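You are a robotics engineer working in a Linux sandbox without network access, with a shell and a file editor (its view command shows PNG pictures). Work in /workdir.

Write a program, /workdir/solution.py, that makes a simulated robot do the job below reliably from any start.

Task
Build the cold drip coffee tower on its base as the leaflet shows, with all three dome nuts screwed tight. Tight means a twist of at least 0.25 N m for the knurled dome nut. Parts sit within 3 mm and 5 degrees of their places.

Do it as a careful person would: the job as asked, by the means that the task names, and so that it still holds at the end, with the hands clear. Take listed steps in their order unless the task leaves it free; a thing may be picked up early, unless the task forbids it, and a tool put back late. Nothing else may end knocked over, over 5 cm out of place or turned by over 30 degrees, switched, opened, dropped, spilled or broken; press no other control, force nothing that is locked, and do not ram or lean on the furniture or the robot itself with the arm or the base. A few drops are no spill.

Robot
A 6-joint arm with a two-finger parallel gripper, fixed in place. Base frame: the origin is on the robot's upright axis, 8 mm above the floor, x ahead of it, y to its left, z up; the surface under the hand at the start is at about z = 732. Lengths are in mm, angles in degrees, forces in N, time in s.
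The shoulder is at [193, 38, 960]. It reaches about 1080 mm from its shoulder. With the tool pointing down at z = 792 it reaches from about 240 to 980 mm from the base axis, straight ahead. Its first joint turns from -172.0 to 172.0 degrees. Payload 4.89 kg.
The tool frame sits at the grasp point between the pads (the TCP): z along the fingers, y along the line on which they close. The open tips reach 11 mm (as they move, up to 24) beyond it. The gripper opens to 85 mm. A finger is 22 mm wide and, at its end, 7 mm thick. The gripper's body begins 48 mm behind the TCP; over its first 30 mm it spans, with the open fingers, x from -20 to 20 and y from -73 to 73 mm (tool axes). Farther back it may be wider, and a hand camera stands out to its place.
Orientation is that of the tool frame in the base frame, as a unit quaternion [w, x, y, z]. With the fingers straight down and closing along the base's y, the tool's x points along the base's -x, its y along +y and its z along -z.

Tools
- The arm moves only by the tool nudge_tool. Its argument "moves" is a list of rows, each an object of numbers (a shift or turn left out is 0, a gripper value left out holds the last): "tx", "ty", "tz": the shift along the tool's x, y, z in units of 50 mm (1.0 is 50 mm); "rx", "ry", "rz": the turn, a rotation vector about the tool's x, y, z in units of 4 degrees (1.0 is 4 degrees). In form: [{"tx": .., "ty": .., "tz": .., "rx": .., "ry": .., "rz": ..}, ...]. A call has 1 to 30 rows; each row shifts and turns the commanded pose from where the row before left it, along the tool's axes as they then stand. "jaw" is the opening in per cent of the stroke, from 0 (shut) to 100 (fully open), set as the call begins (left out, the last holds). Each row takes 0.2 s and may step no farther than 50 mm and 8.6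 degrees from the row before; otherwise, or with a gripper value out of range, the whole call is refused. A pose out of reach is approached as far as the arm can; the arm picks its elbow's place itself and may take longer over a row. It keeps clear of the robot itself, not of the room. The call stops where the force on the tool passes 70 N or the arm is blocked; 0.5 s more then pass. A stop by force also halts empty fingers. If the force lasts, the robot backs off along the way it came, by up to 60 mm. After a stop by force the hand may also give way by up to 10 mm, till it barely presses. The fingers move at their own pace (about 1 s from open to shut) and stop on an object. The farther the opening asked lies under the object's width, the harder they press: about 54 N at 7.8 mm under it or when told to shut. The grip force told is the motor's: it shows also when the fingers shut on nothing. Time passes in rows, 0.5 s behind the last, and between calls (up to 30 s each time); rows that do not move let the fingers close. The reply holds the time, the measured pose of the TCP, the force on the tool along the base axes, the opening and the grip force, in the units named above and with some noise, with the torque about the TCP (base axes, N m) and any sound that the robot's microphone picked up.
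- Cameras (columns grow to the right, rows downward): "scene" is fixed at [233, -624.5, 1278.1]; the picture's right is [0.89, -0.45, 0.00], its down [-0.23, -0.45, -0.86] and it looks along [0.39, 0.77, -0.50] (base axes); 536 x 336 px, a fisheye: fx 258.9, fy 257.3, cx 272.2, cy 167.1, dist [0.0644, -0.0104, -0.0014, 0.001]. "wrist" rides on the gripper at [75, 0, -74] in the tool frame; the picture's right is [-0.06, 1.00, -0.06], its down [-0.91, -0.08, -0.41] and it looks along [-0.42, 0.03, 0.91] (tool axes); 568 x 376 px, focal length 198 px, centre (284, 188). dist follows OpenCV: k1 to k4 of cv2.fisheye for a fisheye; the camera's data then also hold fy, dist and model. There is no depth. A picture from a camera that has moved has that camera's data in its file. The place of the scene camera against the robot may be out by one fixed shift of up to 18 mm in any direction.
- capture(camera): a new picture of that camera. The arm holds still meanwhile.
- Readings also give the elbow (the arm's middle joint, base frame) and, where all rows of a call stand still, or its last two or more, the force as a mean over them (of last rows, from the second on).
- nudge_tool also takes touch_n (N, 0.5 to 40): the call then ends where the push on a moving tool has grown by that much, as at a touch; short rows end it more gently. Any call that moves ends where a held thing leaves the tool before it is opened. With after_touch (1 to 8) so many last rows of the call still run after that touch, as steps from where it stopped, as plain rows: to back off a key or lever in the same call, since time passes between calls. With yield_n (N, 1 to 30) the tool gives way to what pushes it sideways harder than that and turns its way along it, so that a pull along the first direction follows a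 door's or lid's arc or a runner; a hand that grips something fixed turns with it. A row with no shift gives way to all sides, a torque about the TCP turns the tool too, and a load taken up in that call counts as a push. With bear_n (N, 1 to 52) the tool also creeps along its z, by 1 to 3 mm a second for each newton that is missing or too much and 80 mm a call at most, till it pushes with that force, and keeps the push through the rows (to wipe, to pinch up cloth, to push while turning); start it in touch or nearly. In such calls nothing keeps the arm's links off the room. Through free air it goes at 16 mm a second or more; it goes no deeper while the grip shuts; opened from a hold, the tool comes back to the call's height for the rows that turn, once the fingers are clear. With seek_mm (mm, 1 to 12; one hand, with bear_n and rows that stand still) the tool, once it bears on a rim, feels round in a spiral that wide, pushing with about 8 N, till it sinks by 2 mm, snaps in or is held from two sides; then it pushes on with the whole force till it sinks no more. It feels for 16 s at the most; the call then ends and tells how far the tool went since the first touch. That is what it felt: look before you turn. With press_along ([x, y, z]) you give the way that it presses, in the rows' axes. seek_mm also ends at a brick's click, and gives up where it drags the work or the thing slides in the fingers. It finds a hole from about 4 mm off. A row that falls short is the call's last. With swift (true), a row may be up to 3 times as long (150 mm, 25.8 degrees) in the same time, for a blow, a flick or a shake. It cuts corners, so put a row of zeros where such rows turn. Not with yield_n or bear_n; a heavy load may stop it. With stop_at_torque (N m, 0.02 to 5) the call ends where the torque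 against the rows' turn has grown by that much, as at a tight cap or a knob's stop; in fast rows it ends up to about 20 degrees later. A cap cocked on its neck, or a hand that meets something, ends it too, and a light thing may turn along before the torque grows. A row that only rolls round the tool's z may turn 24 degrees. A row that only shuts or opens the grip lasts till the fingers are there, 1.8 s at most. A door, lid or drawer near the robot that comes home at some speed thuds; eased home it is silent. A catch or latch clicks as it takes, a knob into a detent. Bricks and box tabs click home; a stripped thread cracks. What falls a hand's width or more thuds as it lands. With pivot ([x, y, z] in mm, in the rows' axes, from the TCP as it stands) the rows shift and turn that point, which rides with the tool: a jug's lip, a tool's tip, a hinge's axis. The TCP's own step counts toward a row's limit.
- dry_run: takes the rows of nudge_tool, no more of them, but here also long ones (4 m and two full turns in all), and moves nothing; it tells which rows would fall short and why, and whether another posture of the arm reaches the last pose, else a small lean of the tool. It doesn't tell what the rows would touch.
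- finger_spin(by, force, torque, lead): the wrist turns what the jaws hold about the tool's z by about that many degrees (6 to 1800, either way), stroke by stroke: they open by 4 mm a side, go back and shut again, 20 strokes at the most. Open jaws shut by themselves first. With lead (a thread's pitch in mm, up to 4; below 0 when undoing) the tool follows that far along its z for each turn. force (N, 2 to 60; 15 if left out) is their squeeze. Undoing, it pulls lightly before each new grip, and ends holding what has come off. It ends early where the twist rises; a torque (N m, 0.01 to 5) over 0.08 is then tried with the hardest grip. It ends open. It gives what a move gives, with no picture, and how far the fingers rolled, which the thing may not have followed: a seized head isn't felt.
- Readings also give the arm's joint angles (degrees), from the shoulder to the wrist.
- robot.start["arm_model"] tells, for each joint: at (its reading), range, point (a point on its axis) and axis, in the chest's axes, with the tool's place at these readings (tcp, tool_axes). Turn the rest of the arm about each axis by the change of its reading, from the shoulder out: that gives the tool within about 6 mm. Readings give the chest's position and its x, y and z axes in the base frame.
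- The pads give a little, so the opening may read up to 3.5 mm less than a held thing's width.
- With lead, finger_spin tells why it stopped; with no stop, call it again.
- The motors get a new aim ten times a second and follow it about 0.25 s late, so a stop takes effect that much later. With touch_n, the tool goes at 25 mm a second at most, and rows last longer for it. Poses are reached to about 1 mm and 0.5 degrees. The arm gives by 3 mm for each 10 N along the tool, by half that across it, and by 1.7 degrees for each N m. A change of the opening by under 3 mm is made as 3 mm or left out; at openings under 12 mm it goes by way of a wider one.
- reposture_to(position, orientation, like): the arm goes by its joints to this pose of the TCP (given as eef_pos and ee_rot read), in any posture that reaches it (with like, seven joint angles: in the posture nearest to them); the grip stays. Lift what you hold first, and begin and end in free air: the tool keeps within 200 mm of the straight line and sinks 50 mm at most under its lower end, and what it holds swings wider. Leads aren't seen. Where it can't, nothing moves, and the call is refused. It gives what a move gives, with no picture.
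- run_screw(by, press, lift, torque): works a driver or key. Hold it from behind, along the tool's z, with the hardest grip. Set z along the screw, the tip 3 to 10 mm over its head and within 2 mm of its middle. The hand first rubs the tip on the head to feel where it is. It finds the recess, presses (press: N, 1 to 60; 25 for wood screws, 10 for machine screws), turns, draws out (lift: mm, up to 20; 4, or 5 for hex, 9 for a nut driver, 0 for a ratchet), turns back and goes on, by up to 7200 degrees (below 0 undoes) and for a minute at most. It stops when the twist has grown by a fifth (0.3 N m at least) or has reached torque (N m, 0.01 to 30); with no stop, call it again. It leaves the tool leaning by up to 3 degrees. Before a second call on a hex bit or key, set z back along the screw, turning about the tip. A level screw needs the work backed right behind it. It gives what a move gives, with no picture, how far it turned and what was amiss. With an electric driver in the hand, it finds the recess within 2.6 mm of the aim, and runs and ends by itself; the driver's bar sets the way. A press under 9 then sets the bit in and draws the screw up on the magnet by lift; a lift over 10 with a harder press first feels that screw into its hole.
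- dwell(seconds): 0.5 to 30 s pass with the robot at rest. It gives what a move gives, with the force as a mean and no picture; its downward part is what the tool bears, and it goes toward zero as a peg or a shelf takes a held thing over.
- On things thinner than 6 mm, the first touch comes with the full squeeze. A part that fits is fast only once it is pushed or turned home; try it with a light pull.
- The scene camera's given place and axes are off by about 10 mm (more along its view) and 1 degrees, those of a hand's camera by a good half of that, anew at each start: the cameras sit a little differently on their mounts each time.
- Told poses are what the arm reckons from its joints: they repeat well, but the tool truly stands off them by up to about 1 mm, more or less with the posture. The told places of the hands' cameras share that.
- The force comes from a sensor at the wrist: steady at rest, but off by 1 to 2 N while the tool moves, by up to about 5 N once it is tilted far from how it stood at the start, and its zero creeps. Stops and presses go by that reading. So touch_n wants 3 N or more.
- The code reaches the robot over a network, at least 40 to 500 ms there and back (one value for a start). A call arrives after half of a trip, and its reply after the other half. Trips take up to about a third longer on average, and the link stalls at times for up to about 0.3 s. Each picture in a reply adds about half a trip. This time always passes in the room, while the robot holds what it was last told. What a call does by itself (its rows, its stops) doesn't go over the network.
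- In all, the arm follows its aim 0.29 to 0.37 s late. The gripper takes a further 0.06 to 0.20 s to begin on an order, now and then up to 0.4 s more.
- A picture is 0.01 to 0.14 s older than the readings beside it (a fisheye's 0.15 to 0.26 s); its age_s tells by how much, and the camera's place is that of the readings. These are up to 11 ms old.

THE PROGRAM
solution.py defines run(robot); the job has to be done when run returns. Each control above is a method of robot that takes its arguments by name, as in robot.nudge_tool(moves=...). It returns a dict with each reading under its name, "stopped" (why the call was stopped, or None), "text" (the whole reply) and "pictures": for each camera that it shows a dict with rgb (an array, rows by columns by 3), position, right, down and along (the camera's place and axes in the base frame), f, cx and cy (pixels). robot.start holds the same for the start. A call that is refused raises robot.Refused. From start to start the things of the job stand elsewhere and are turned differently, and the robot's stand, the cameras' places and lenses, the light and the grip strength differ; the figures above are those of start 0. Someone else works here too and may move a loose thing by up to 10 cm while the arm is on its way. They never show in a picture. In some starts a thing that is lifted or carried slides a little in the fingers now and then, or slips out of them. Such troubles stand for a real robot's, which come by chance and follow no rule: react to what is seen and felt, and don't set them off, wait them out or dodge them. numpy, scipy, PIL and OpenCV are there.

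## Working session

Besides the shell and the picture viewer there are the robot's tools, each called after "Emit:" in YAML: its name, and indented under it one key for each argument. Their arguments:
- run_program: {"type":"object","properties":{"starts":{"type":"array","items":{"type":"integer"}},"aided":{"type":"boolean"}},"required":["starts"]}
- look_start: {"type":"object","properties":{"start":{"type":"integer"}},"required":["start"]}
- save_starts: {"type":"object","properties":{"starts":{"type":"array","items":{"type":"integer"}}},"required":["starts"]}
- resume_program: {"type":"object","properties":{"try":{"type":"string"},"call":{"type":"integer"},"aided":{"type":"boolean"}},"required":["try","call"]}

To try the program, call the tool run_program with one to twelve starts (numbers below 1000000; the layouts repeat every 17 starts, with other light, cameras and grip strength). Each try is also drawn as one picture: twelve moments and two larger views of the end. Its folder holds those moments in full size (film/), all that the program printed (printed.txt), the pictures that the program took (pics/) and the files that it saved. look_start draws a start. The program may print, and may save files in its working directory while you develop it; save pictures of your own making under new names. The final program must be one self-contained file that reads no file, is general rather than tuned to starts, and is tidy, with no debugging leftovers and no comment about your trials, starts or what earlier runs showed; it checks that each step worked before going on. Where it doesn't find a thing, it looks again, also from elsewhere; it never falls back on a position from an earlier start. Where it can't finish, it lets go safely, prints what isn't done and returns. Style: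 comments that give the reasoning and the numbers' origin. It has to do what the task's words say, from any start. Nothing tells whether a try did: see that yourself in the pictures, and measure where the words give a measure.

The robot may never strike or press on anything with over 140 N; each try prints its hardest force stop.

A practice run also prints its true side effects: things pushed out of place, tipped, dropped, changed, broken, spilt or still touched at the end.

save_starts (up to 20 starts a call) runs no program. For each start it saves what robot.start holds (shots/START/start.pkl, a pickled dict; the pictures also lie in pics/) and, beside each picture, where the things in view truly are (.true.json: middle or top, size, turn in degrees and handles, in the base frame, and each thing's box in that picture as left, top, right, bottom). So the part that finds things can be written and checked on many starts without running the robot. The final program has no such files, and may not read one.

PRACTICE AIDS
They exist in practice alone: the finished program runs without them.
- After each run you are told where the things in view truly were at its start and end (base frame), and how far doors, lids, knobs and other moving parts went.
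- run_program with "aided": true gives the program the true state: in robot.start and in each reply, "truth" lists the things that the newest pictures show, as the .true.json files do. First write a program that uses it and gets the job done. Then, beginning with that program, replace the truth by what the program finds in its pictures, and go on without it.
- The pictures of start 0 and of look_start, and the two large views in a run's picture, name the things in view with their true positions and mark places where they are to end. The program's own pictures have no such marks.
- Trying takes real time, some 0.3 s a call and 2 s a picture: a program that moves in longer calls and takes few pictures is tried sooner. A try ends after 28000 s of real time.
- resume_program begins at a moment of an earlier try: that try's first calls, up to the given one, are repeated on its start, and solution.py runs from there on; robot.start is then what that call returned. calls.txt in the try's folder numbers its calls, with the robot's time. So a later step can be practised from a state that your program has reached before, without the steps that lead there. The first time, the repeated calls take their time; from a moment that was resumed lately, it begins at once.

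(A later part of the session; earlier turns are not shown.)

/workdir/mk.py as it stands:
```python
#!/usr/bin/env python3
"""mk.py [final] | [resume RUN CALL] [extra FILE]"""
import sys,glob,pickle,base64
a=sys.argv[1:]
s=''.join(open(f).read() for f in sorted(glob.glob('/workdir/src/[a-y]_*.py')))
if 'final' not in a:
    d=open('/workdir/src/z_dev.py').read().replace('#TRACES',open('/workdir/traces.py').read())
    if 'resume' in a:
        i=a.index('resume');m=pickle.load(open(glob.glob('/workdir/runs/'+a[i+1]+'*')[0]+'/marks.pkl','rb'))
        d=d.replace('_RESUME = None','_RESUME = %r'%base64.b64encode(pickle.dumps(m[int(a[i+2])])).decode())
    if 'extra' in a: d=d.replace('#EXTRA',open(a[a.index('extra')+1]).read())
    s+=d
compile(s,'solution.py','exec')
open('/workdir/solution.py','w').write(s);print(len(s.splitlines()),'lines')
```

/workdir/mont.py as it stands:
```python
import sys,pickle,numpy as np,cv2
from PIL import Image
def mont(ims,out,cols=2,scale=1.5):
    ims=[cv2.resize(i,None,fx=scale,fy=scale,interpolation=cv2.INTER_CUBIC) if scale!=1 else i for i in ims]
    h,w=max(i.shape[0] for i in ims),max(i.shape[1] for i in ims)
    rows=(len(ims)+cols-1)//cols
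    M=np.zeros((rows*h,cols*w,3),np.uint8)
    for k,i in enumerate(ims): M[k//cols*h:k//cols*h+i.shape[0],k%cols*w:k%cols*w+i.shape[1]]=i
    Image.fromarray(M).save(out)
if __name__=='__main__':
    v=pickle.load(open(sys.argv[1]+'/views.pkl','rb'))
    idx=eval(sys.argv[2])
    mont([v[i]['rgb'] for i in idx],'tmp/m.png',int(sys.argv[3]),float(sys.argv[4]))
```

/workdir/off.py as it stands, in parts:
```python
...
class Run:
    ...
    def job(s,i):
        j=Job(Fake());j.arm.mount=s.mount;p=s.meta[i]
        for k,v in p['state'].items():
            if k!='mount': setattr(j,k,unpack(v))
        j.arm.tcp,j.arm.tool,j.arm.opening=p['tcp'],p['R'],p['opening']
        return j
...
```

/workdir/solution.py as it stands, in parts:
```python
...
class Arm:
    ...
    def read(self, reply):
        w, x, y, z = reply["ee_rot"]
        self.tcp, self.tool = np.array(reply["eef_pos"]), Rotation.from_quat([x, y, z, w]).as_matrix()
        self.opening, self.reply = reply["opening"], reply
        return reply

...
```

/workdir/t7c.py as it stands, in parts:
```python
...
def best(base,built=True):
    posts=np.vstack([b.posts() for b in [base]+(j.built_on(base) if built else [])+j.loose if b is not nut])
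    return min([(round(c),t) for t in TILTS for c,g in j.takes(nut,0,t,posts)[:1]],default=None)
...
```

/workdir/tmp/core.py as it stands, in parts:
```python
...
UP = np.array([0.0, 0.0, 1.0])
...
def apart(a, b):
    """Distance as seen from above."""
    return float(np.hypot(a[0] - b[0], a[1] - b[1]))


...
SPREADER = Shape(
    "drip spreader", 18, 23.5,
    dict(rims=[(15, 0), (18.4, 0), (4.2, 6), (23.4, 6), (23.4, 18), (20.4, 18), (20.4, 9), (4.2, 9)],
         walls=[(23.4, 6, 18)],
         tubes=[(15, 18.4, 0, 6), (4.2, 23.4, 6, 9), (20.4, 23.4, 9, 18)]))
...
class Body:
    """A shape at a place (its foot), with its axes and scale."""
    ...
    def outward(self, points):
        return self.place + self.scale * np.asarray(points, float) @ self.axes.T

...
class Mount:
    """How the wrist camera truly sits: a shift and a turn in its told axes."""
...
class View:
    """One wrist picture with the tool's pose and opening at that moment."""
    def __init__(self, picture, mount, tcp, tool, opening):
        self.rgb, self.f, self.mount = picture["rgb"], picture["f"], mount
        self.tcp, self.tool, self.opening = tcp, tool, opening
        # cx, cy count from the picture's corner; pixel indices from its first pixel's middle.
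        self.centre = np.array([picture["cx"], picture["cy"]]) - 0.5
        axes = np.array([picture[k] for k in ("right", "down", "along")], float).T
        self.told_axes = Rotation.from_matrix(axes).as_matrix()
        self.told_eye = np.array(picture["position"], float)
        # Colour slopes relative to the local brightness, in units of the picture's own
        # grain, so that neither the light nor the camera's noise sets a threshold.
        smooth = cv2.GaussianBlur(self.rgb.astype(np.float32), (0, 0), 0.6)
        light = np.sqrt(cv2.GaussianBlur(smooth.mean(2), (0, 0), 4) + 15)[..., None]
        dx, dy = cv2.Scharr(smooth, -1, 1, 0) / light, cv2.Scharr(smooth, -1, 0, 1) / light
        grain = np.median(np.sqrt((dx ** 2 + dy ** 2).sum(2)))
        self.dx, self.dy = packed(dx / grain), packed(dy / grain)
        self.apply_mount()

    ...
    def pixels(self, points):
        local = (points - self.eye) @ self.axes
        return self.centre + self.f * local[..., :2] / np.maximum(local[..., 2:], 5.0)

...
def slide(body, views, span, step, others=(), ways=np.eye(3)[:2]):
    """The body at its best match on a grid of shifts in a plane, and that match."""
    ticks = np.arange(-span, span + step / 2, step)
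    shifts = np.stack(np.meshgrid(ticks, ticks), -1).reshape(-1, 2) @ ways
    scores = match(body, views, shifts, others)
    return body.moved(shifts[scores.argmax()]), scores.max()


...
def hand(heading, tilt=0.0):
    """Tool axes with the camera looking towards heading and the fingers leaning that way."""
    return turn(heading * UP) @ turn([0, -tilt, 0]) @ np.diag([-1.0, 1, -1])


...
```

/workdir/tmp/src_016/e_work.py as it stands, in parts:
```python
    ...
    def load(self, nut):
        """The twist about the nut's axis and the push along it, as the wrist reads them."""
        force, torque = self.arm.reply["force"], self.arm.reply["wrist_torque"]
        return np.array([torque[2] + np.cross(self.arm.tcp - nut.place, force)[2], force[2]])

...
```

Emit:
run_program:
  starts: [243,244,245,246,247,248,31337,77123,250004,612345,987654]

```text
start 243: the program ran to its end; ended at 1148 s after 535 calls; force stops 0; side effects: none; picture: runs/050_start243/film.png
truly, at the start (base frame, mm): drip flask middle [764.0, -217.0, 783.0], turned -141.0 degrees; tower shelf middle [1045.0, 70.0, 755.0], turned 64.0 degrees; tower shelf middle [909.0, 196.0, 755.0], turned 43.0 degrees; coffee cylinder middle [552.0, -96.0, 778.0], turned 5.0 degrees; ceramic filter middle [685.0, -9.0, 787.0], turned -172.0 degrees; drip spreader middle [783.0, -321.0, 759.0], turned 124.0 degrees; tower pillar middle [673.0, -112.0, 780.0], turned -75.0 degrees; tower pillar middle [709.0, -153.0, 780.0], turned 96.0 degrees; tower pillar middle [709.0, 78.0, 780.0], turned -46.0 degrees; water vessel middle [608.0, -6.0, 788.0], turned -51.0 degrees; tower lid middle [668.0, -199.0, 764.0], turned -161.0 degrees; knurled dome nut middle [647.0, 46.0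, 761.0], turned 90.0 degrees; knurled dome nut middle [732.0, 35.0, 761.0], turned 11.0 degrees; knurled dome nut middle [760.0, 140.0, 761.0], turned 42.0 degrees
truly, at the end (base frame, mm): drip flask middle [830.0, -63.0, 797.0], turned -171.0 degrees; tower shelf middle [813.0, -65.0, 938.0], turned 98.0 degrees; tower shelf middle [814.0, -66.0, 864.0], turned 99.0 degrees; coffee cylinder middle [830.0, -64.0, 864.0], turned 31.0 degrees; drip spreader middle [830.0, -64.0, 896.0], turned 147.0 degrees; tower pillar middle [872.0, -116.0, 901.0], turned -70.0 degrees; tower pillar middle [763.0, -73.0, 901.0], turned 99.0 degrees; tower pillar middle [854.0, 0.0, 901.0], turned -49.0 degrees; water vessel middle [831.0, -63.0, 968.0], turned -57.0 degrees; tower lid middle [831.0, -63.0, 1015.0], turned -139.0 degrees; knurled dome nut middle [763.0, -73.0, 955.0], turned 169.0 degrees; knurled dome nut middle [872.0, -116.0, 955.0], turned -25.0 degrees; knurled dome nut middle [854.0, 0.0, 955.0], turned 12.0 degrees; tower base middle [830.0, -63.0, 854.0], turned -141.0 degrees; drip tower leaflet middle [1083.0, -216.0, 886.0], turned -136.0 degrees
The tower is built.

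start 244: the program ran to its end; ended at 1500 s after 566 calls; force stops 0; side effects: none; picture: runs/050_start244/film.png
truly, at the start (base frame, mm): drip flask middle [711.0, -183.0, 777.0], turned -153.0 degrees; tower shelf middle [1065.0, 126.0, 750.0], turned -158.0 degrees; tower shelf middle [893.0, 177.0, 750.0], turned -123.0 degrees; coffee cylinder middle [795.0, 97.0, 772.0], turned 19.0 degrees; ceramic filter middle [763.0, -244.0, 781.0], turned 63.0 degrees; drip spreader middle [874.0, -196.0, 753.0], turned 63.0 degrees; tower pillar middle [858.0, 288.0, 774.0], turned -98.0 degrees; tower pillar middle [680.0, -65.0, 774.0], turned 84.0 degrees; tower pillar middle [762.0, 149.0, 774.0], turned -39.0 degrees; water vessel middle [939.0, -374.0, 782.0], turned -21.0 degrees; tower lid middle [613.0, -128.0, 758.0], turned -4.0 degrees; knurled dome nut middle [693.0, 15.0, 755.0], turned -53.0 degrees; knurled dome nut middle [751.0, -119.0, 755.0], turned 10.0 degrees; knurled dome nut middle [847.0, 51.0, 755.0], turned 46.0 degrees; filter lid middle [570.0, -242.0, 757.0], turned -94.0 degrees; filter press middle [451.0, -374.0, 763.0], turned -128.0 degrees
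truly, at the end (base frame, mm): drip flask middle [882.0, -74.0, 791.0], turned -78.0 degrees; tower shelf middle [889.0, -89.0, 929.0], turned -155.0 degrees; tower shelf middle [889.0, -90.0, 857.0], turned -155.0 degrees; coffee cylinder middle [882.0, -75.0, 857.0], turned 16.0 degrees; ceramic filter middle [882.0, -75.0, 869.0], turned 95.0 degrees; drip spreader middle [883.0, -74.0, 888.0], turned 40.0 degrees; tower pillar middle [909.0, -135.0, 893.0], turned -113.0 degrees; tower pillar middle [920.0, -20.0, 893.0], turned 108.0 degrees; tower pillar middle [816.0, -68.0, 893.0], turned -30.0 degrees; water vessel middle [883.0, -75.0, 959.0], turned -4.0 degrees; tower lid middle [883.0, -75.0, 1005.0], turned 9.0 degrees; knurled dome nut middle [920.0, -21.0, 946.0], turned -59.0 degrees; knurled dome nut middle [816.0, -68.0, 946.0], turned 13.0 degrees; knurled dome nut middle [909.0, -135.0, 946.0], turned 38.0 degrees; tower base middle [882.0, -75.0, 846.0], turned -156.0 degrees; drip tower leaflet middle [1167.0, -153.0, 877.0], turned -121.0 degrees
The tower is built.

start 245: the program ran to its end; ended at 1266 s after 605 calls; force stops 0; side effects: none; picture: runs/050_start245/film.png
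truly, at the start (base frame, mm): drip flask middle [778.0, -195.0, 776.0], turned 127.0 degrees; tower shelf middle [986.0, 175.0, 750.0], turned 72.0 degrees; tower shelf middle [830.0, 245.0, 750.0], turned 163.0 degrees; coffee cylinder middle [661.0, -242.0, 771.0], turned 118.0 degrees; ceramic filter middle [516.0, -113.0, 779.0], turned -73.0 degrees; drip spreader middle [553.0, -152.0, 753.0], turned -23.0 degrees; tower pillar middle [768.0, 72.0, 773.0], turned 104.0 degrees; tower pillar middle [578.0, -28.0, 773.0], turned -1.0 degrees; tower pillar middle [753.0, 156.0, 773.0], turned -82.0 degrees; water vessel middle [632.0, 32.0, 780.0], turned -122.0 degrees; tower lid middle [695.0, -131.0, 758.0], turned -73.0 degrees; knurled dome nut middle [682.0, 154.0, 755.0], turned 70.0 degrees; knurled dome nut middle [848.0, 111.0, 755.0], turned 161.0 degrees; knurled dome nut middle [633.0, -79.0, 755.0], turned 28.0 degrees; filter cup middle [585.0, -305.0, 771.0], turned -134.0 degrees; filter lid middle [463.0, -255.0, 759.0], turned -106.0 degrees
truly, at the end (base frame, mm): drip flask middle [817.0, -61.0, 789.0], turned 119.0 degrees; tower shelf middle [817.0, -45.0, 916.0], turned 0.0 degrees; tower shelf middle [804.0, -69.0, 849.0], turned 120.0 degrees; coffee cylinder middle [817.0, -61.0, 849.0], turned 116.0 degrees; drip spreader middle [817.0, -62.0, 878.0], turned -31.0 degrees; tower pillar middle [817.0, 1.0, 882.0], turned 93.0 degrees; tower pillar middle [764.0, -92.0, 882.0], turned -20.0 degrees; water vessel middle [817.0, -61.0, 943.0], turned -129.0 degrees; tower lid middle [817.0, -60.0, 985.0], turned -66.0 degrees; knurled dome nut middle [816.0, 1.0, 932.0], turned -47.0 degrees; knurled dome nut middle [764.0,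 -92.0, 932.0], turned 37.0 degrees; knurled dome nut middle [870.0, -91.0, 932.0], turned -82.0 degrees; tower base middle [817.0, -61.0, 839.0], turned -120.0 degrees; drip tower leaflet middle [1039.0, -170.0, 888.0], turned -120.0 degrees
Setback: the flask is not where it was seen
The tower is built.

start 246: the program ran to its end; ended at 1132 s after 558 calls; force stops 0; side effects: none; picture: runs/050_start246/film.png
truly, at the start (base frame, mm): drip flask middle [528.0, -751.0, 775.0], turned -147.0 degrees; tower shelf middle [774.0, -431.0, 747.0], turned 115.0 degrees; tower shelf middle [669.0, -309.0, 747.0], turned -127.0 degrees; coffee cylinder middle [303.0, -497.0, 770.0], turned -178.0 degrees; ceramic filter middle [402.0, -380.0, 779.0], turned -150.0 degrees; drip spreader middle [386.0, -633.0, 750.0], turned -149.0 degrees; tower pillar middle [853.0, -313.0, 772.0], turned -25.0 degrees; tower pillar middle [463.0, -574.0, 772.0], turned 41.0 degrees; tower pillar middle [339.0, -422.0, 772.0], turned -68.0 degrees; water vessel middle [506.0, -654.0, 779.0], turned 136.0 degrees; tower lid middle [308.0, -618.0, 755.0], turned -65.0 degrees; knurled dome nut middle [495.0, -285.0, 752.0], turned 56.0 degrees; knurled dome nut middle [501.0, -404.0, 752.0], turned -65.0 degrees; knurled dome nut middle [434.0, -417.0, 752.0], turned -144.0 degrees; filter lid middle [112.0, -580.0, 756.0], turned -124.0 degrees; filter cup middle [176.0, -669.0, 767.0], turned -110.0 degrees
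truly, at the end (base frame, mm): drip flask middle [615.0, -538.0, 789.0], turned -137.0 degrees; tower shelf middle [620.0, -522.0, 932.0], turned -19.0 degrees; tower shelf middle [625.0, -551.0, 857.0], turned -138.0 degrees; coffee cylinder middle [614.0, -538.0, 857.0], turned -158.0 degrees; drip spreader middle [614.0, -538.0, 889.0], turned -139.0 degrees; tower pillar middle [660.0, -589.0, 894.0], turned -48.0 degrees; tower pillar middle [548.0, -552.0, 894.0], turned 42.0 degrees; tower pillar middle [636.0, -473.0, 894.0], turned -41.0 degrees; water vessel middle [615.0, -538.0, 962.0], turned 144.0 degrees; tower lid middle [615.0, -538.0, 1010.0], turned -39.0 degrees; knurled dome nut middle [547.0, -552.0, 950.0], turned -169.0 degrees; knurled dome nut middle [660.0, -589.0, 950.0], turned 80.0 degrees; knurled dome nut middle [636.0, -473.0, 950.0], turned 18.0 degrees; tower base middle [615.0, -538.0, 846.0], turned -138.0 degrees; drip tower leaflet middle [817.0, -673.0, 875.0], turned -139.0 degrees
The tower is built.

start 247: the program ran to its end; ended at 1283 s after 592 calls; force stops 0; side effects: none; picture: runs/050_start247/film.png
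truly, at the start (base frame, mm): drip flask middle [675.0, -129.0, 779.0], turned 66.0 degrees; tower shelf middle [953.0, 75.0, 750.0], turned 30.0 degrees; tower shelf middle [795.0, 240.0, 750.0], turned -15.0 degrees; coffee cylinder middle [559.0, -52.0, 774.0], turned 67.0 degrees; ceramic filter middle [550.0, -215.0, 783.0], turned -105.0 degrees; drip spreader middle [498.0, -144.0, 753.0], turned -56.0 degrees; tower pillar middle [468.0, -86.0, 776.0], turned 128.0 degrees; tower pillar middle [669.0, 142.0, 776.0], turned -94.0 degrees; tower pillar middle [769.0, 110.0, 776.0], turned -42.0 degrees; water vessel middle [687.0, -229.0, 784.0], turned -144.0 degrees; tower lid middle [498.0, 4.0, 759.0], turned -14.0 degrees; knurled dome nut middle [558.0, 29.0, 756.0], turned -124.0 degrees; knurled dome nut middle [605.0, -14.0, 756.0], turned -8.0 degrees; knurled dome nut middle [607.0, -139.0, 756.0], turned 49.0 degrees; filter cup middle [469.0, -345.0, 767.0], turned -108.0 degrees; filter lid middle [366.0, -288.0, 757.0], turned -86.0 degrees
truly, at the end (base frame, mm): drip flask middle [804.0, -35.0, 794.0], turned 142.0 degrees; tower shelf middle [809.0, -51.0, 941.0], turned -162.0 degrees; tower shelf middle [816.0, -22.0, 864.0], turned -41.0 degrees; coffee cylinder middle [805.0, -35.0, 864.0], turned 65.0 degrees; ceramic filter middle [805.0, -35.0, 877.0], turned -78.0 degrees; drip spreader middle [805.0, -35.0, 897.0], turned -28.0 degrees; tower pillar middle [827.0, -101.0, 902.0], turned 139.0 degrees; tower pillar middle [851.0, 19.0, 902.0], turned -103.0 degrees; tower pillar middle [735.0, -20.0, 902.0], turned -47.0 degrees; water vessel middle [804.0, -34.0, 973.0], turned -115.0 degrees; tower lid middle [803.0,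 -35.0, 1022.0], turned -6.0 degrees; knurled dome nut middle [735.0, -20.0, 960.0], turned -114.0 degrees; knurled dome nut middle [827.0, -101.0, 960.0], turned -2.0 degrees; knurled dome nut middle [851.0, 19.0, 960.0], turned 73.0 degrees; tower base middle [804.0, -34.0, 853.0], turned -161.0 degrees; drip tower leaflet middle [973.0, -249.0, 879.0], turned -125.0 degrees
Setback: the water vessel is not where it was seen
The tower is built.

start 248: the program ran to its end; ended at 1245 s after 595 calls; force stops 0; side effects: none; picture: runs/050_start248/film.png
truly, at the start (base frame, mm): drip flask middle [667.0, -35.0, 772.0], turned 131.0 degrees; tower shelf middle [947.0, 170.0, 746.0], turned -132.0 degrees; tower shelf middle [800.0, 307.0, 746.0], turned -73.0 degrees; coffee cylinder middle [648.0, -200.0, 767.0], turned 56.0 degrees; ceramic filter middle [796.0, -155.0, 775.0], turned -160.0 degrees; drip spreader middle [668.0, 150.0, 749.0], turned -24.0 degrees; tower pillar middle [545.0, -6.0, 769.0], turned -155.0 degrees; tower pillar middle [524.0, 37.0, 769.0], turned 62.0 degrees; tower pillar middle [772.0, 170.0, 769.0], turned -62.0 degrees; water vessel middle [629.0, 73.0, 776.0], turned 26.0 degrees; tower lid middle [532.0, -71.0, 753.0], turned -179.0 degrees; knurled dome nut middle [692.0, -111.0, 751.0], turned -146.0 degrees; knurled dome nut middle [724.0, 158.0, 751.0], turned 114.0 degrees; knurled dome nut middle [564.0, -161.0, 751.0], turned 23.0 degrees; thumb nut middle [791.0, 473.0, 748.0], turned -76.0 degrees
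truly, at the end (base frame, mm): drip flask middle [846.0, 17.0, 785.0], turned 162.0 degrees; tower shelf middle [843.0, 2.0, 916.0], turned 172.0 degrees; tower shelf middle [859.0, 22.0, 847.0], turned -68.0 degrees; coffee cylinder middle [845.0, 17.0, 847.0], turned 102.0 degrees; drip spreader middle [845.0, 17.0, 877.0], turned -20.0 degrees; tower pillar middle [836.0, -45.0, 881.0], turned -139.0 degrees; tower pillar middle [795.0, 56.0, 881.0], turned 70.0 degrees; tower pillar middle [903.0, 40.0, 881.0], turned -68.0 degrees; water vessel middle [844.0, 17.0, 944.0], turned 25.0 degrees; tower lid middle [844.0, 17.0, 987.0], turned -158.0 degrees; knurled dome nut middle [903.0, 40.0, 932.0], turned 127.0 degrees; knurled dome nut middle [836.0, -46.0, 932.0], turned -5.0 degrees; knurled dome nut middle [795.0, 55.0, 932.0], turned -52.0 degrees; tower base middle [845.0, 16.0, 837.0], turned -68.0 degrees; drip tower leaflet middle [1025.0, -142.0, 881.0], turned -116.0 degrees
Setback: stopped on the way: stopped in row 5: the held thing left the tool; the commanded pose is now the measured one
The tower is built.

start 31337: the program ran to its end; ended at 1800 s after 728 calls; force stops 0; side effects: none; picture: runs/050_start31337/film.png
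truly, at the start (base frame, mm): drip flask middle [711.0, -184.0, 777.0], turned -153.0 degrees; tower shelf middle [1065.0, 126.0, 750.0], turned -158.0 degrees; tower shelf middle [893.0, 177.0, 750.0], turned -123.0 degrees; coffee cylinder middle [795.0, 97.0, 772.0], turned 19.0 degrees; ceramic filter middle [763.0, -245.0, 781.0], turned 63.0 degrees; drip spreader middle [874.0, -196.0, 753.0], turned 63.0 degrees; tower pillar middle [859.0, 287.0, 774.0], turned -98.0 degrees; tower pillar middle [680.0, -66.0, 774.0], turned 84.0 degrees; tower pillar middle [762.0, 149.0, 774.0], turned -39.0 degrees; water vessel middle [939.0, -374.0, 782.0], turned -21.0 degrees; tower lid middle [613.0, -128.0, 758.0], turned -4.0 degrees; knurled dome nut middle [693.0, 15.0, 755.0], turned -53.0 degrees; knurled dome nut middle [751.0, -119.0, 755.0], turned 10.0 degrees; knurled dome nut middle [847.0, 51.0, 755.0], turned 46.0 degrees
truly, at the end (base frame, mm): drip flask middle [885.0, -75.0, 791.0], turned -97.0 degrees; tower shelf middle [890.0, -91.0, 929.0], turned -157.0 degrees; tower shelf middle [890.0, -91.0, 857.0], turned -157.0 degrees; coffee cylinder middle [884.0, -77.0, 857.0], turned 15.0 degrees; drip spreader middle [884.0, -78.0, 888.0], turned 38.0 degrees; tower pillar middle [910.0, -137.0, 893.0], turned -116.0 degrees; tower pillar middle [924.0, -23.0, 893.0], turned 101.0 degrees; tower pillar middle [818.0, -67.0, 893.0], turned -36.0 degrees; water vessel middle [884.0, -76.0, 959.0], turned -4.0 degrees; tower lid middle [884.0, -76.0, 1005.0], turned 7.0 degrees; knurled dome nut middle [924.0, -23.0, 946.0], turned -61.0 degrees; knurled dome nut middle [910.0, -137.0, 946.0], turned 13.0 degrees; knurled dome nut middle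 [818.0, -67.0, 946.0], turned 124.0 degrees; tower base middle [884.0, -76.0, 846.0], turned -157.0 degrees; drip tower leaflet middle [1167.0, -154.0, 877.0], turned -121.0 degrees
Setback: the flask is not where it was seen
Setback: stopped on the way: stopped in row 6: the held thing left the tool; the commanded pose is now the measured one
The tower is built.

start 77123: the program ran to its end; ended at 1344 s after 610 calls; force stops 0; side effects: none; picture: runs/050_start77123/film.png
truly, at the start (base frame, mm): drip flask middle [795.0, -220.0, 774.0], turned 17.0 degrees; tower shelf middle [1077.0, -17.0, 747.0], turned 70.0 degrees; tower shelf middle [959.0, 98.0, 747.0], turned -121.0 degrees; coffee cylinder middle [881.0, -321.0, 769.0], turned 131.0 degrees; ceramic filter middle [699.0, -77.0, 778.0], turned -69.0 degrees; drip spreader middle [648.0, -221.0, 750.0], turned -119.0 degrees; tower pillar middle [889.0, 181.0, 771.0], turned 61.0 degrees; tower pillar middle [747.0, -121.0, 771.0], turned 162.0 degrees; tower pillar middle [906.0, -12.0, 771.0], turned 37.0 degrees; water vessel middle [683.0, -333.0, 779.0], turned -118.0 degrees; tower lid middle [830.0, 56.0, 755.0], turned 177.0 degrees; knurled dome nut middle [680.0, -179.0, 752.0], turned -143.0 degrees; knurled dome nut middle [826.0, -99.0, 752.0], turned -89.0 degrees; knurled dome nut middle [1031.0, 219.0, 752.0], turned -139.0 degrees
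truly, at the end (base frame, mm): drip flask middle [821.0, -215.0, 789.0], turned 3.0 degrees; tower shelf middle [807.0, -222.0, 928.0], turned 118.0 degrees; tower shelf middle [835.0, -223.0, 855.0], turned -121.0 degrees; coffee cylinder middle [821.0, -215.0, 855.0], turned 171.0 degrees; drip spreader middle [821.0, -215.0, 887.0], turned -165.0 degrees; tower pillar middle [823.0, -147.0, 892.0], turned 26.0 degrees; tower pillar middle [878.0, -250.0, 892.0], turned 157.0 degrees; tower pillar middle [762.0, -247.0, 892.0], turned 7.0 degrees; water vessel middle [822.0, -215.0, 959.0], turned -107.0 degrees; tower lid middle [822.0, -215.0, 1005.0], turned 151.0 degrees; knurled dome nut middle [879.0, -250.0, 946.0], turned -129.0 degrees; knurled dome nut middle [762.0, -247.0, 946.0], turned -14.0 degrees; knurled dome nut middle [823.0, -148.0, 946.0], turned -153.0 degrees; tower base middle [821.0, -215.0, 845.0], turned -121.0 degrees
Setback: no clear way
The tower is built.

start 250004: the program ran to its end; ended at 1423 s after 670 calls; force stops 0; side effects: none; picture: runs/050_start250004/film.png
truly, at the start (base frame, mm): drip flask middle [763.0, -20.0, 776.0], turned 105.0 degrees; tower shelf middle [982.0, 7.0, 748.0], turned -163.0 degrees; tower shelf middle [852.0, 163.0, 748.0], turned 129.0 degrees; coffee cylinder middle [676.0, -285.0, 770.0], turned 157.0 degrees; ceramic filter middle [676.0, -41.0, 780.0], turned -31.0 degrees; drip spreader middle [978.0, 182.0, 751.0], turned -156.0 degrees; tower pillar middle [788.0, -218.0, 773.0], turned -158.0 degrees; tower pillar middle [764.0, 54.0, 773.0], turned -117.0 degrees; tower pillar middle [689.0, 37.0, 773.0], turned -85.0 degrees; water vessel middle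 [624.0, -154.0, 780.0], turned -128.0 degrees; tower lid middle [526.0, -209.0, 756.0], turned -116.0 degrees; knurled dome nut middle [776.0, -304.0, 753.0], turned -20.0 degrees; knurled dome nut middle [823.0, 20.0, 753.0], turned -21.0 degrees; knurled dome nut middle [730.0, -84.0, 753.0], turned -144.0 degrees; filter press middle [463.0, -413.0, 761.0], turned -97.0 degrees; filter plate middle [458.0, -508.0, 750.0], turned -134.0 degrees
truly, at the end (base frame, mm): drip flask middle [868.0, -112.0, 790.0], turned 89.0 degrees; tower shelf middle [875.0, -125.0, 931.0], turned -151.0 degrees; tower shelf middle [851.0, -111.0, 857.0], turned 89.0 degrees; coffee cylinder middle [868.0, -111.0, 857.0], turned -175.0 degrees; drip spreader middle [867.0, -111.0, 889.0], turned -178.0 degrees; tower pillar middle [799.0, -110.0, 894.0], turned 179.0 degrees; tower pillar middle [902.0, -52.0, 894.0], turned -138.0 degrees; tower pillar middle [900.0, -170.0, 894.0], turned -115.0 degrees; water vessel middle [867.0, -111.0, 962.0], turned -118.0 degrees; tower lid middle [867.0, -111.0, 1009.0], turned -98.0 degrees; knurled dome nut middle [900.0, -171.0, 949.0], turned -93.0 degrees; knurled dome nut middle [799.0, -110.0, 949.0], turned -112.0 degrees; knurled dome nut middle [902.0, -53.0, 949.0], turned 112.0 degrees; tower base middle [867.0, -111.0, 847.0], turned -151.0 degrees; drip tower leaflet middle [1093.0, -246.0, 869.0], turned -140.0 degrees
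Setback: the dome nut has slipped out of the fingers
Setback: no dome nut is to be seen
The tower is built.

start 612345: the program ran to its end; ended at 1369 s after 596 calls; force stops 0; side effects: none; picture: runs/050_start612345/film.png
truly, at the start (base frame, mm): drip flask middle [764.0, -217.0, 783.0], turned -141.0 degrees; tower shelf middle [1045.0, 70.0, 755.0], turned 64.0 degrees; tower shelf middle [909.0, 196.0, 755.0], turned 43.0 degrees; coffee cylinder middle [552.0, -96.0, 778.0], turned 5.0 degrees; ceramic filter middle [685.0, -9.0, 787.0], turned -172.0 degrees; drip spreader middle [783.0, -321.0, 759.0], turned 124.0 degrees; tower pillar middle [673.0, -112.0, 780.0], turned -75.0 degrees; tower pillar middle [709.0, -153.0, 780.0], turned 96.0 degrees; tower pillar middle [709.0, 78.0, 780.0], turned -46.0 degrees; water vessel middle [608.0, -6.0, 788.0], turned -51.0 degrees; tower lid middle [668.0, -199.0, 764.0], turned -161.0 degrees; knurled dome nut middle [647.0, 46.0, 761.0], turned 90.0 degrees; knurled dome nut middle [760.0, 140.0, 761.0], turned 42.0 degrees; filter press middle [419.0, -308.0, 769.0], turned -114.0 degrees; filter lid middle [463.0, -225.0, 763.0], turned -89.0 degrees; filter plate middle [448.0, -419.0, 758.0], turned -96.0 degrees
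truly, at the end (base frame, mm): drip flask middle [830.0, -63.0, 797.0], turned -170.0 degrees; tower shelf middle [814.0, -65.0, 938.0], turned 99.0 degrees; tower shelf middle [813.0, -65.0, 864.0], turned 98.0 degrees; coffee cylinder middle [830.0, -63.0, 864.0], turned 35.0 degrees; drip spreader middle [830.0, -62.0, 896.0], turned 157.0 degrees; tower pillar middle [872.0, -115.0, 901.0], turned -71.0 degrees; tower pillar middle [763.0, -73.0, 901.0], turned 103.0 degrees; tower pillar middle [854.0, 0.0, 901.0], turned -48.0 degrees; water vessel middle [830.0, -63.0, 968.0], turned -50.0 degrees; tower lid middle [830.0, -63.0, 1015.0], turned -140.0 degrees; knurled dome nut middle [763.0, -73.0, 955.0], turned 51.0 degrees; knurled dome nut middle [872.0, -115.0, 955.0], turned -24.0 degrees; knurled dome nut middle [854.0, 1.0, 955.0], turned 5.0 degrees; tower base middle [830.0, -62.0, 854.0], turned -141.0 degrees; drip tower leaflet middle [1083.0, -216.0, 886.0], turned -136.0 degrees
Setback: a part next to the dome nut has been moved
The tower is built.

start 987654: the program ran to its end; ended at 1304 s after 577 calls; force stops 0; side effects: none; picture: runs/050_start987654/film.png
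truly, at the start (base frame, mm): drip flask middle [764.0, -217.0, 783.0], turned -141.0 degrees; tower shelf middle [1045.0, 70.0, 755.0], turned 64.0 degrees; tower shelf middle [909.0, 196.0, 755.0], turned 43.0 degrees; coffee cylinder middle [552.0, -96.0, 778.0], turned 5.0 degrees; ceramic filter middle [685.0, -9.0, 787.0], turned -172.0 degrees; drip spreader middle [783.0, -321.0, 759.0], turned 124.0 degrees; tower pillar middle [673.0, -112.0, 780.0], turned -75.0 degrees; tower pillar middle [709.0, -153.0, 780.0], turned 96.0 degrees; tower pillar middle [709.0, 78.0, 780.0], turned -46.0 degrees; water vessel middle [608.0, -6.0, 788.0], turned -51.0 degrees; tower lid middle [668.0, -199.0, 764.0], turned -161.0 degrees; knurled dome nut middle [647.0, 46.0, 761.0], turned 90.0 degrees; knurled dome nut middle [732.0, 35.0, 761.0], turned 11.0 degrees; knurled dome nut middle [760.0, 140.0, 761.0], turned 42.0 degrees; filter lid middle [463.0, -225.0, 763.0], turned -89.0 degrees; filter press middle [419.0, -308.0, 769.0], turned -114.0 degrees
truly, at the end (base frame, mm): drip flask middle [830.0, -62.0, 797.0], turned -171.0 degrees; tower shelf middle [814.0, -65.0, 938.0], turned 98.0 degrees; tower shelf middle [814.0, -65.0, 864.0], turned 99.0 degrees; coffee cylinder middle [830.0, -63.0, 864.0], turned 31.0 degrees; ceramic filter middle [830.0, -63.0, 877.0], turned -177.0 degrees; drip spreader middle [830.0, -62.0, 896.0], turned 119.0 degrees; tower pillar middle [872.0, -115.0, 901.0], turned -70.0 degrees; tower pillar middle [763.0, -73.0, 901.0], turned 103.0 degrees; tower pillar middle [855.0, 1.0, 901.0], turned -46.0 degrees; water vessel middle [830.0, -62.0, 968.0], turned -57.0 degrees; tower lid middle [830.0, -62.0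, 1015.0], turned -152.0 degrees; knurled dome nut middle [763.0, -73.0, 955.0], turned 165.0 degrees; knurled dome nut middle [872.0, -115.0, 955.0], turned -18.0 degrees; knurled dome nut middle [854.0, 1.0, 955.0], turned 3.0 degrees; tower base middle [830.0, -63.0, 854.0], turned -141.0 degrees; drip tower leaflet middle [1083.0, -216.0, 886.0], turned -136.0 degrees
Setback: the lid is not where it was seen
The tower is built.
```

```bash
cd /workdir && cat > t75.py <<'EOF'
import glob,cv2,numpy as np
from PIL import Image
from mont import mont
ims=[]
for d in sorted(glob.glob('runs/049_*')+glob.glob('runs/050_*')):
    F=sorted(glob.glob(d+'/pics/*_wrist.png'),key=lambda f:(len(f),f))
    P=open(d+'/printed.txt').read()
    k=-19-21*('vessel' in P or 'the lid' in P)
    im=np.array(Image.open(F[k]).convert('RGB'))[0:376,60:508].copy()
    cv2.putText(im,d[14:],(4,24),0,0.9,(255,0,0),2);ims.append(im)
mont(ims,'tmp/m.png',6,0.7)
EOF
python3 t75.py; cmp solution.py runs/050_start243/solution.py && echo same
```

```text
same
```

View /workdir/tmp/m.png

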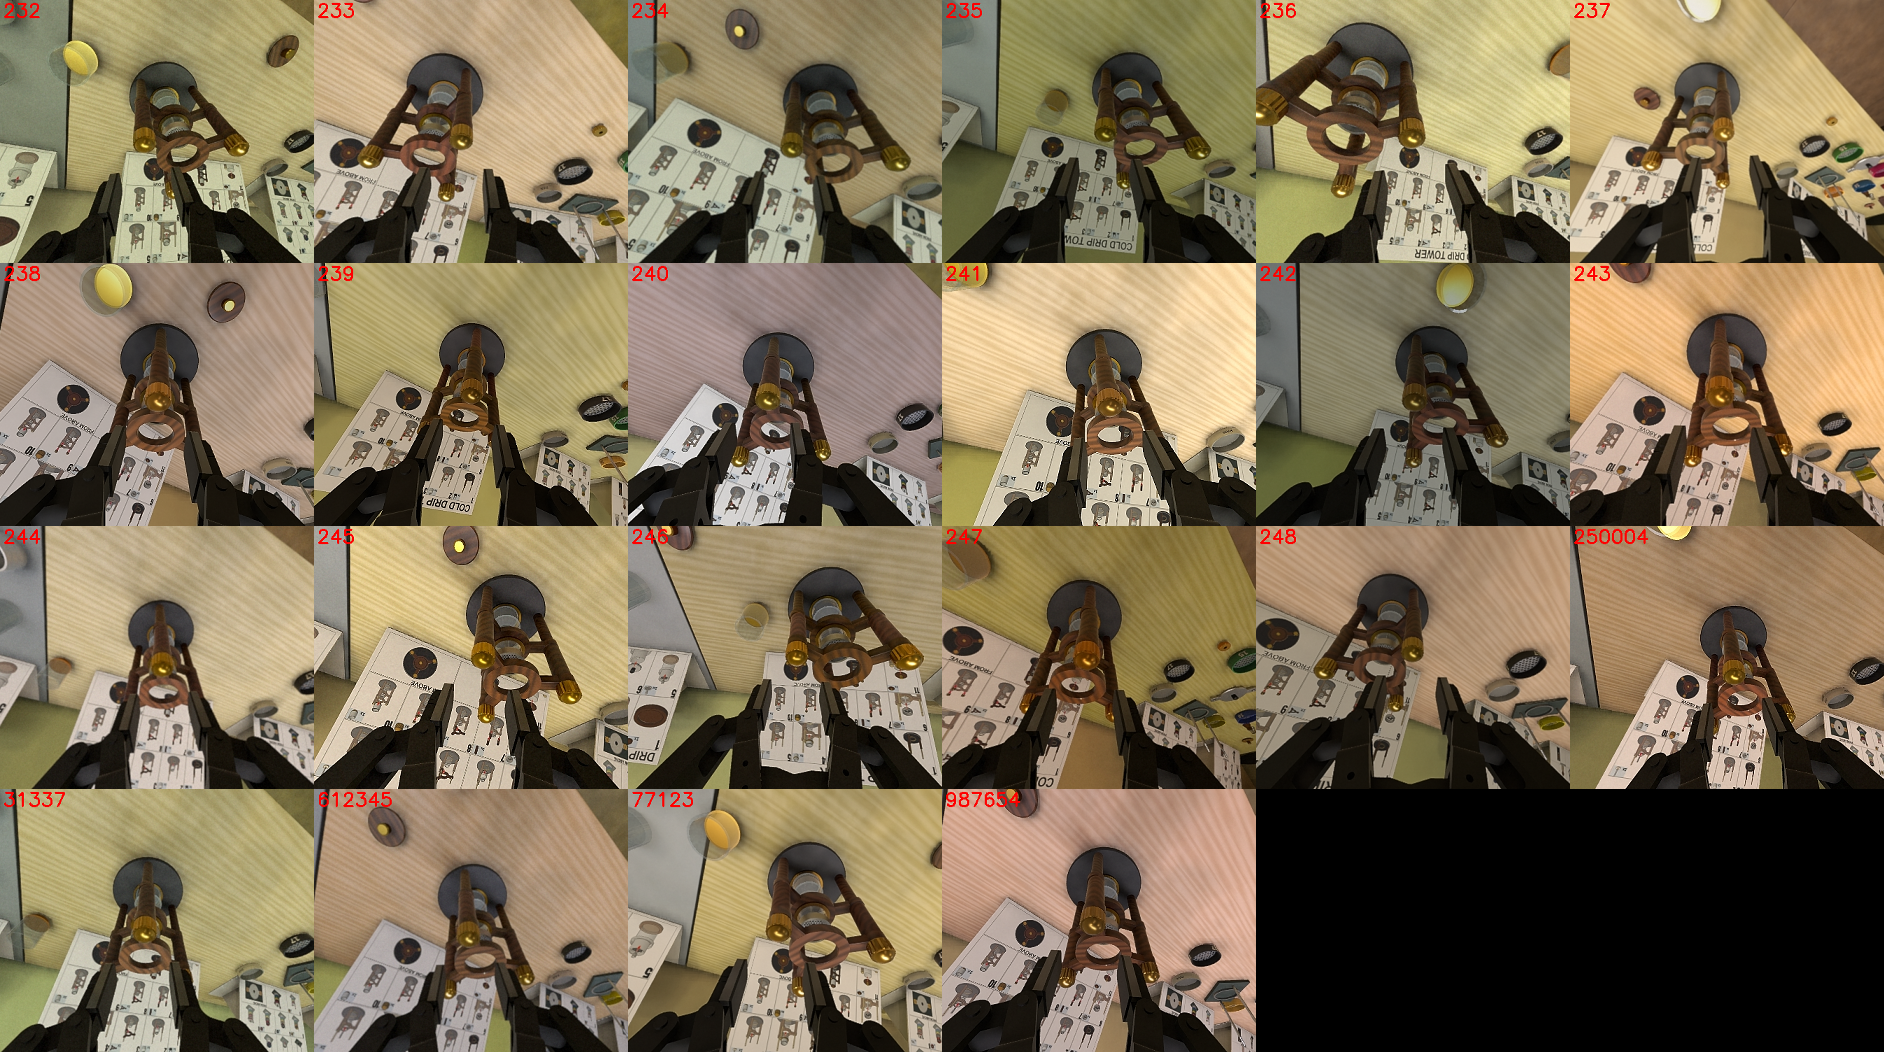

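```bash
cd /workdir && cat > t76.py <<'EOF'
# finds, in each try, the first picture with the spreader on the tower, and crops it
from off import *
import json
from multiprocessing import Pool
ref={}
for d in glob.glob('runs/04[678]_start*'):
    r=Run(os.path.basename(d));ref[int(d[14:])%17]=r.job(40).first_base
def f(d):
    B=ref[int(d[14:])%17];S=Body(SPREADER,B.outward(134*UP),np.eye(3),B.scale)
    F=sorted(glob.glob(d+'/pics/*_wrist.png'),key=lambda f:(len(f),f))
    # the close views of the spreader: camera 20+24+74 mm over its top plus 12, looking from 75 mm aside
    want=S.top+12+20+24+74;best=[]
    for i,fn in enumerate(F):
        p=json.load(open(fn[:-3]+'json'));e=np.array(p['position'])
        if i>55 and abs(e[2]-want)<32 and apart(e,S.place)<100: best.append((i,p))
    out=[]
    for i,p in best:
        p['rgb']=np.array(Image.open(F[i]).convert('RGB'));m=Mount();m.known=True
        v=View(p,m,np.array(p['position'])+[0,0,500],hand(0),85);v.free[:]=True
        b,s=slide(S,[v],12,1);out.append((s,i,v.pixels(b.middle),p['rgb']))
    s,i,u,im=max(out[:14],key=lambda o:o[0])
    u=np.clip(u.astype(int),60,[508,316]);im=cv2.resize(im[u[1]-60:u[1]+60,u[0]-60:u[0]+60],None,fx=2,fy=2,interpolation=cv2.INTER_CUBIC)
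    cv2.putText(im,d[14:],(4,20),0,0.7,(255,0,0),2);return im
with Pool(4) as P: ims=P.map(f,sorted(glob.glob('runs/049_*')+glob.glob('runs/050_*')))
mont(ims,'tmp/m.png',6,1)
EOF
python3 t76.py
```

```text
(no output)
```

View /workdir/tmp/m.png

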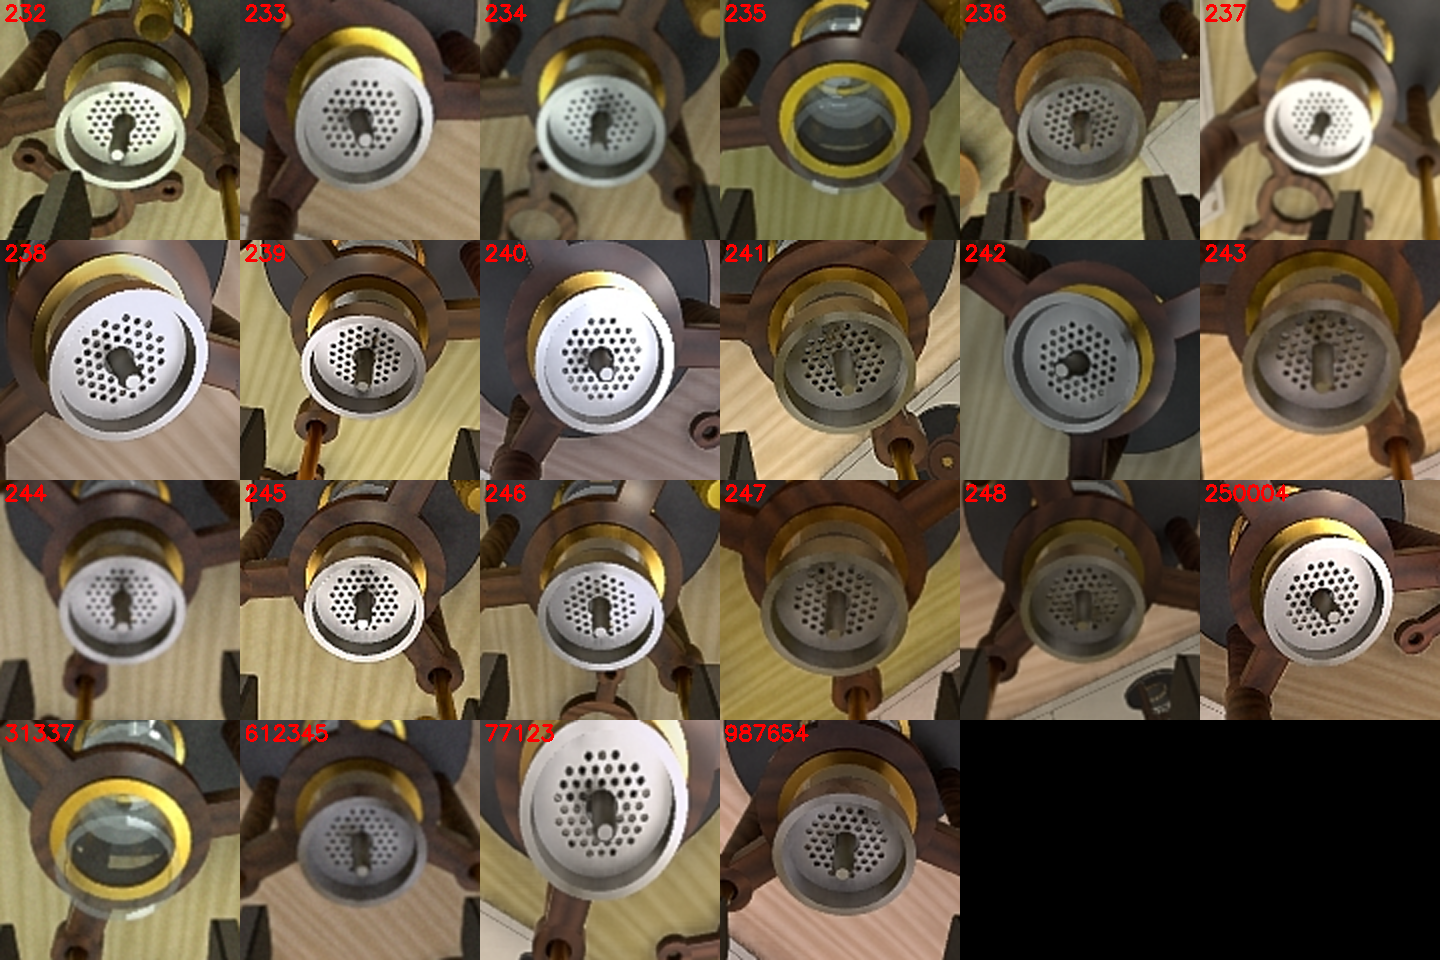

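```bash
cd /workdir && sed -e "s/if i>55/if i>75/" -e "s/sorted(glob.glob('runs\/049_\*')+glob.glob('runs\/050_\*'))/['runs\/049_start235','runs\/050_start31337']/" -e "s/out\[:14\]/out[:30]/" t76.py > t77.py && python3 t77.py; ./mk.py
```

```text
2064 lines
```

View /workdir/tmp/m.png

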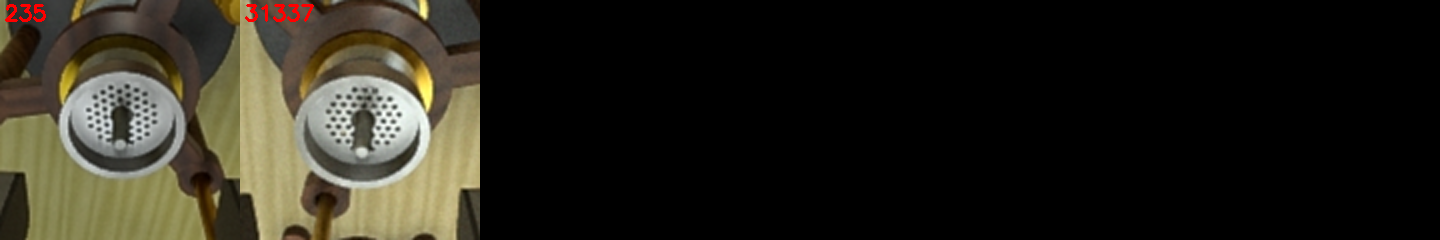

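Emit:
run_program:
  starts: [77123,250004]
  aided: true

```text
start 77123: the program ran to its end; ended at 1467 s after 650 calls; force stops 0; side effects: none; picture: runs/051_start77123/film.png
truly, at the start (base frame, mm): drip flask middle [795.0, -220.0, 774.0], turned 17.0 degrees; tower shelf middle [1077.0, -17.0, 747.0], turned 70.0 degrees; tower shelf middle [959.0, 98.0, 747.0], turned -121.0 degrees; coffee cylinder middle [881.0, -321.0, 769.0], turned 131.0 degrees; ceramic filter middle [699.0, -77.0, 778.0], turned -69.0 degrees; drip spreader middle [648.0, -221.0, 750.0], turned -119.0 degrees; tower pillar middle [889.0, 181.0, 771.0], turned 61.0 degrees; tower pillar middle [747.0, -121.0, 771.0], turned 162.0 degrees; tower pillar middle [906.0, -12.0, 771.0], turned 37.0 degrees; water vessel middle [683.0, -333.0, 779.0], turned -118.0 degrees; tower lid middle [830.0, 56.0, 755.0], turned 177.0 degrees; knurled dome nut middle [680.0, -179.0, 752.0], turned -143.0 degrees; knurled dome nut middle [826.0, -99.0, 752.0], turned -89.0 degrees; knurled dome nut middle [1031.0, 219.0, 752.0], turned -139.0 degrees
truly, at the end (base frame, mm): drip flask middle [823.0, -215.0, 789.0], turned 2.0 degrees; tower shelf middle [823.0, -199.0, 928.0], turned -1.0 degrees; tower shelf middle [836.0, -224.0, 855.0], turned -121.0 degrees; coffee cylinder middle [822.0, -215.0, 855.0], turned 171.0 degrees; drip spreader middle [822.0, -215.0, 887.0], turned -165.0 degrees; tower pillar middle [824.0, -148.0, 892.0], turned 26.0 degrees; tower pillar middle [880.0, -250.0, 892.0], turned 157.0 degrees; tower pillar middle [763.0, -248.0, 892.0], turned 7.0 degrees; water vessel middle [823.0, -216.0, 959.0], turned -106.0 degrees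; tower lid middle [823.0, -216.0, 1005.0], turned 150.0 degrees; knurled dome nut middle [880.0, -250.0, 946.0], turned -128.0 degrees; knurled dome nut middle [763.0, -248.0, 946.0], turned -48.0 degrees; knurled dome nut middle [824.0, -148.0, 946.0], turned -152.0 degrees; tower base middle [822.0, -215.0, 845.0], turned -121.0 degrees; drip tower leaflet middle [1151.0, -266.0, 876.0], turned -126.0 degrees
Setback: no clear way
Setback: the shelf is not where it was seen
The tower is built.
built 14 calls 650 pics 194 clock 1467 cpu 171 MB 322

start 250004: the program ran to its end; ended at 1468 s after 680 calls; force stops 0; side effects: none; picture: runs/051_start250004/film.png
truly, at the start (base frame, mm): drip flask middle [763.0, -20.0, 776.0], turned 105.0 degrees; tower shelf middle [982.0, 7.0, 748.0], turned -163.0 degrees; tower shelf middle [852.0, 163.0, 748.0], turned 129.0 degrees; coffee cylinder middle [676.0, -285.0, 770.0], turned 157.0 degrees; ceramic filter middle [676.0, -41.0, 780.0], turned -31.0 degrees; drip spreader middle [978.0, 182.0, 751.0], turned -156.0 degrees; tower pillar middle [788.0, -218.0, 773.0], turned -158.0 degrees; tower pillar middle [764.0, 54.0, 773.0], turned -117.0 degrees; tower pillar middle [689.0, 37.0, 773.0], turned -85.0 degrees; water vessel middle [624.0, -154.0, 780.0], turned -128.0 degrees; tower lid middle [526.0, -209.0, 756.0], turned -116.0 degrees; knurled dome nut middle [776.0, -304.0, 753.0], turned -20.0 degrees; knurled dome nut middle [823.0, 20.0, 753.0], turned -21.0 degrees; knurled dome nut middle [730.0, -84.0, 753.0], turned -144.0 degrees; filter press middle [463.0, -413.0, 761.0], turned -97.0 degrees; filter plate middle [458.0, -508.0, 750.0], turned -134.0 degrees
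truly, at the end (base frame, mm): drip flask middle [868.0, -113.0, 790.0], turned 81.0 degrees; tower shelf middle [875.0, -126.0, 931.0], turned -151.0 degrees; tower shelf middle [851.0, -111.0, 857.0], turned 88.0 degrees; coffee cylinder middle [868.0, -111.0, 857.0], turned -175.0 degrees; drip spreader middle [867.0, -111.0, 889.0], turned -178.0 degrees; tower pillar middle [799.0, -110.0, 894.0], turned -167.0 degrees; tower pillar middle [903.0, -53.0, 894.0], turned -138.0 degrees; tower pillar middle [899.0, -171.0, 894.0], turned -122.0 degrees; water vessel middle [867.0, -112.0, 962.0], turned -118.0 degrees; tower lid middle [867.0, -111.0, 1009.0], turned -95.0 degrees; knurled dome nut middle [799.0, -110.0, 949.0], turned -20.0 degrees; knurled dome nut middle [900.0, -171.0, 949.0], turned -118.0 degrees; knurled dome nut middle [902.0, -54.0, 949.0], turned 76.0 degrees; tower base middle [867.0, -112.0, 847.0], turned -151.0 degrees; drip tower leaflet middle [1093.0, -246.0, 869.0], turned -140.0 degrees
Setback: stopped on the way: stopped in row 6: the held thing left the tool; the commanded pose is now the measured one
Setback: the dome nut has slipped out of the fingers
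The tower is built.
built 14 calls 680 pics 216 clock 1468 cpu 215 MB 308
```

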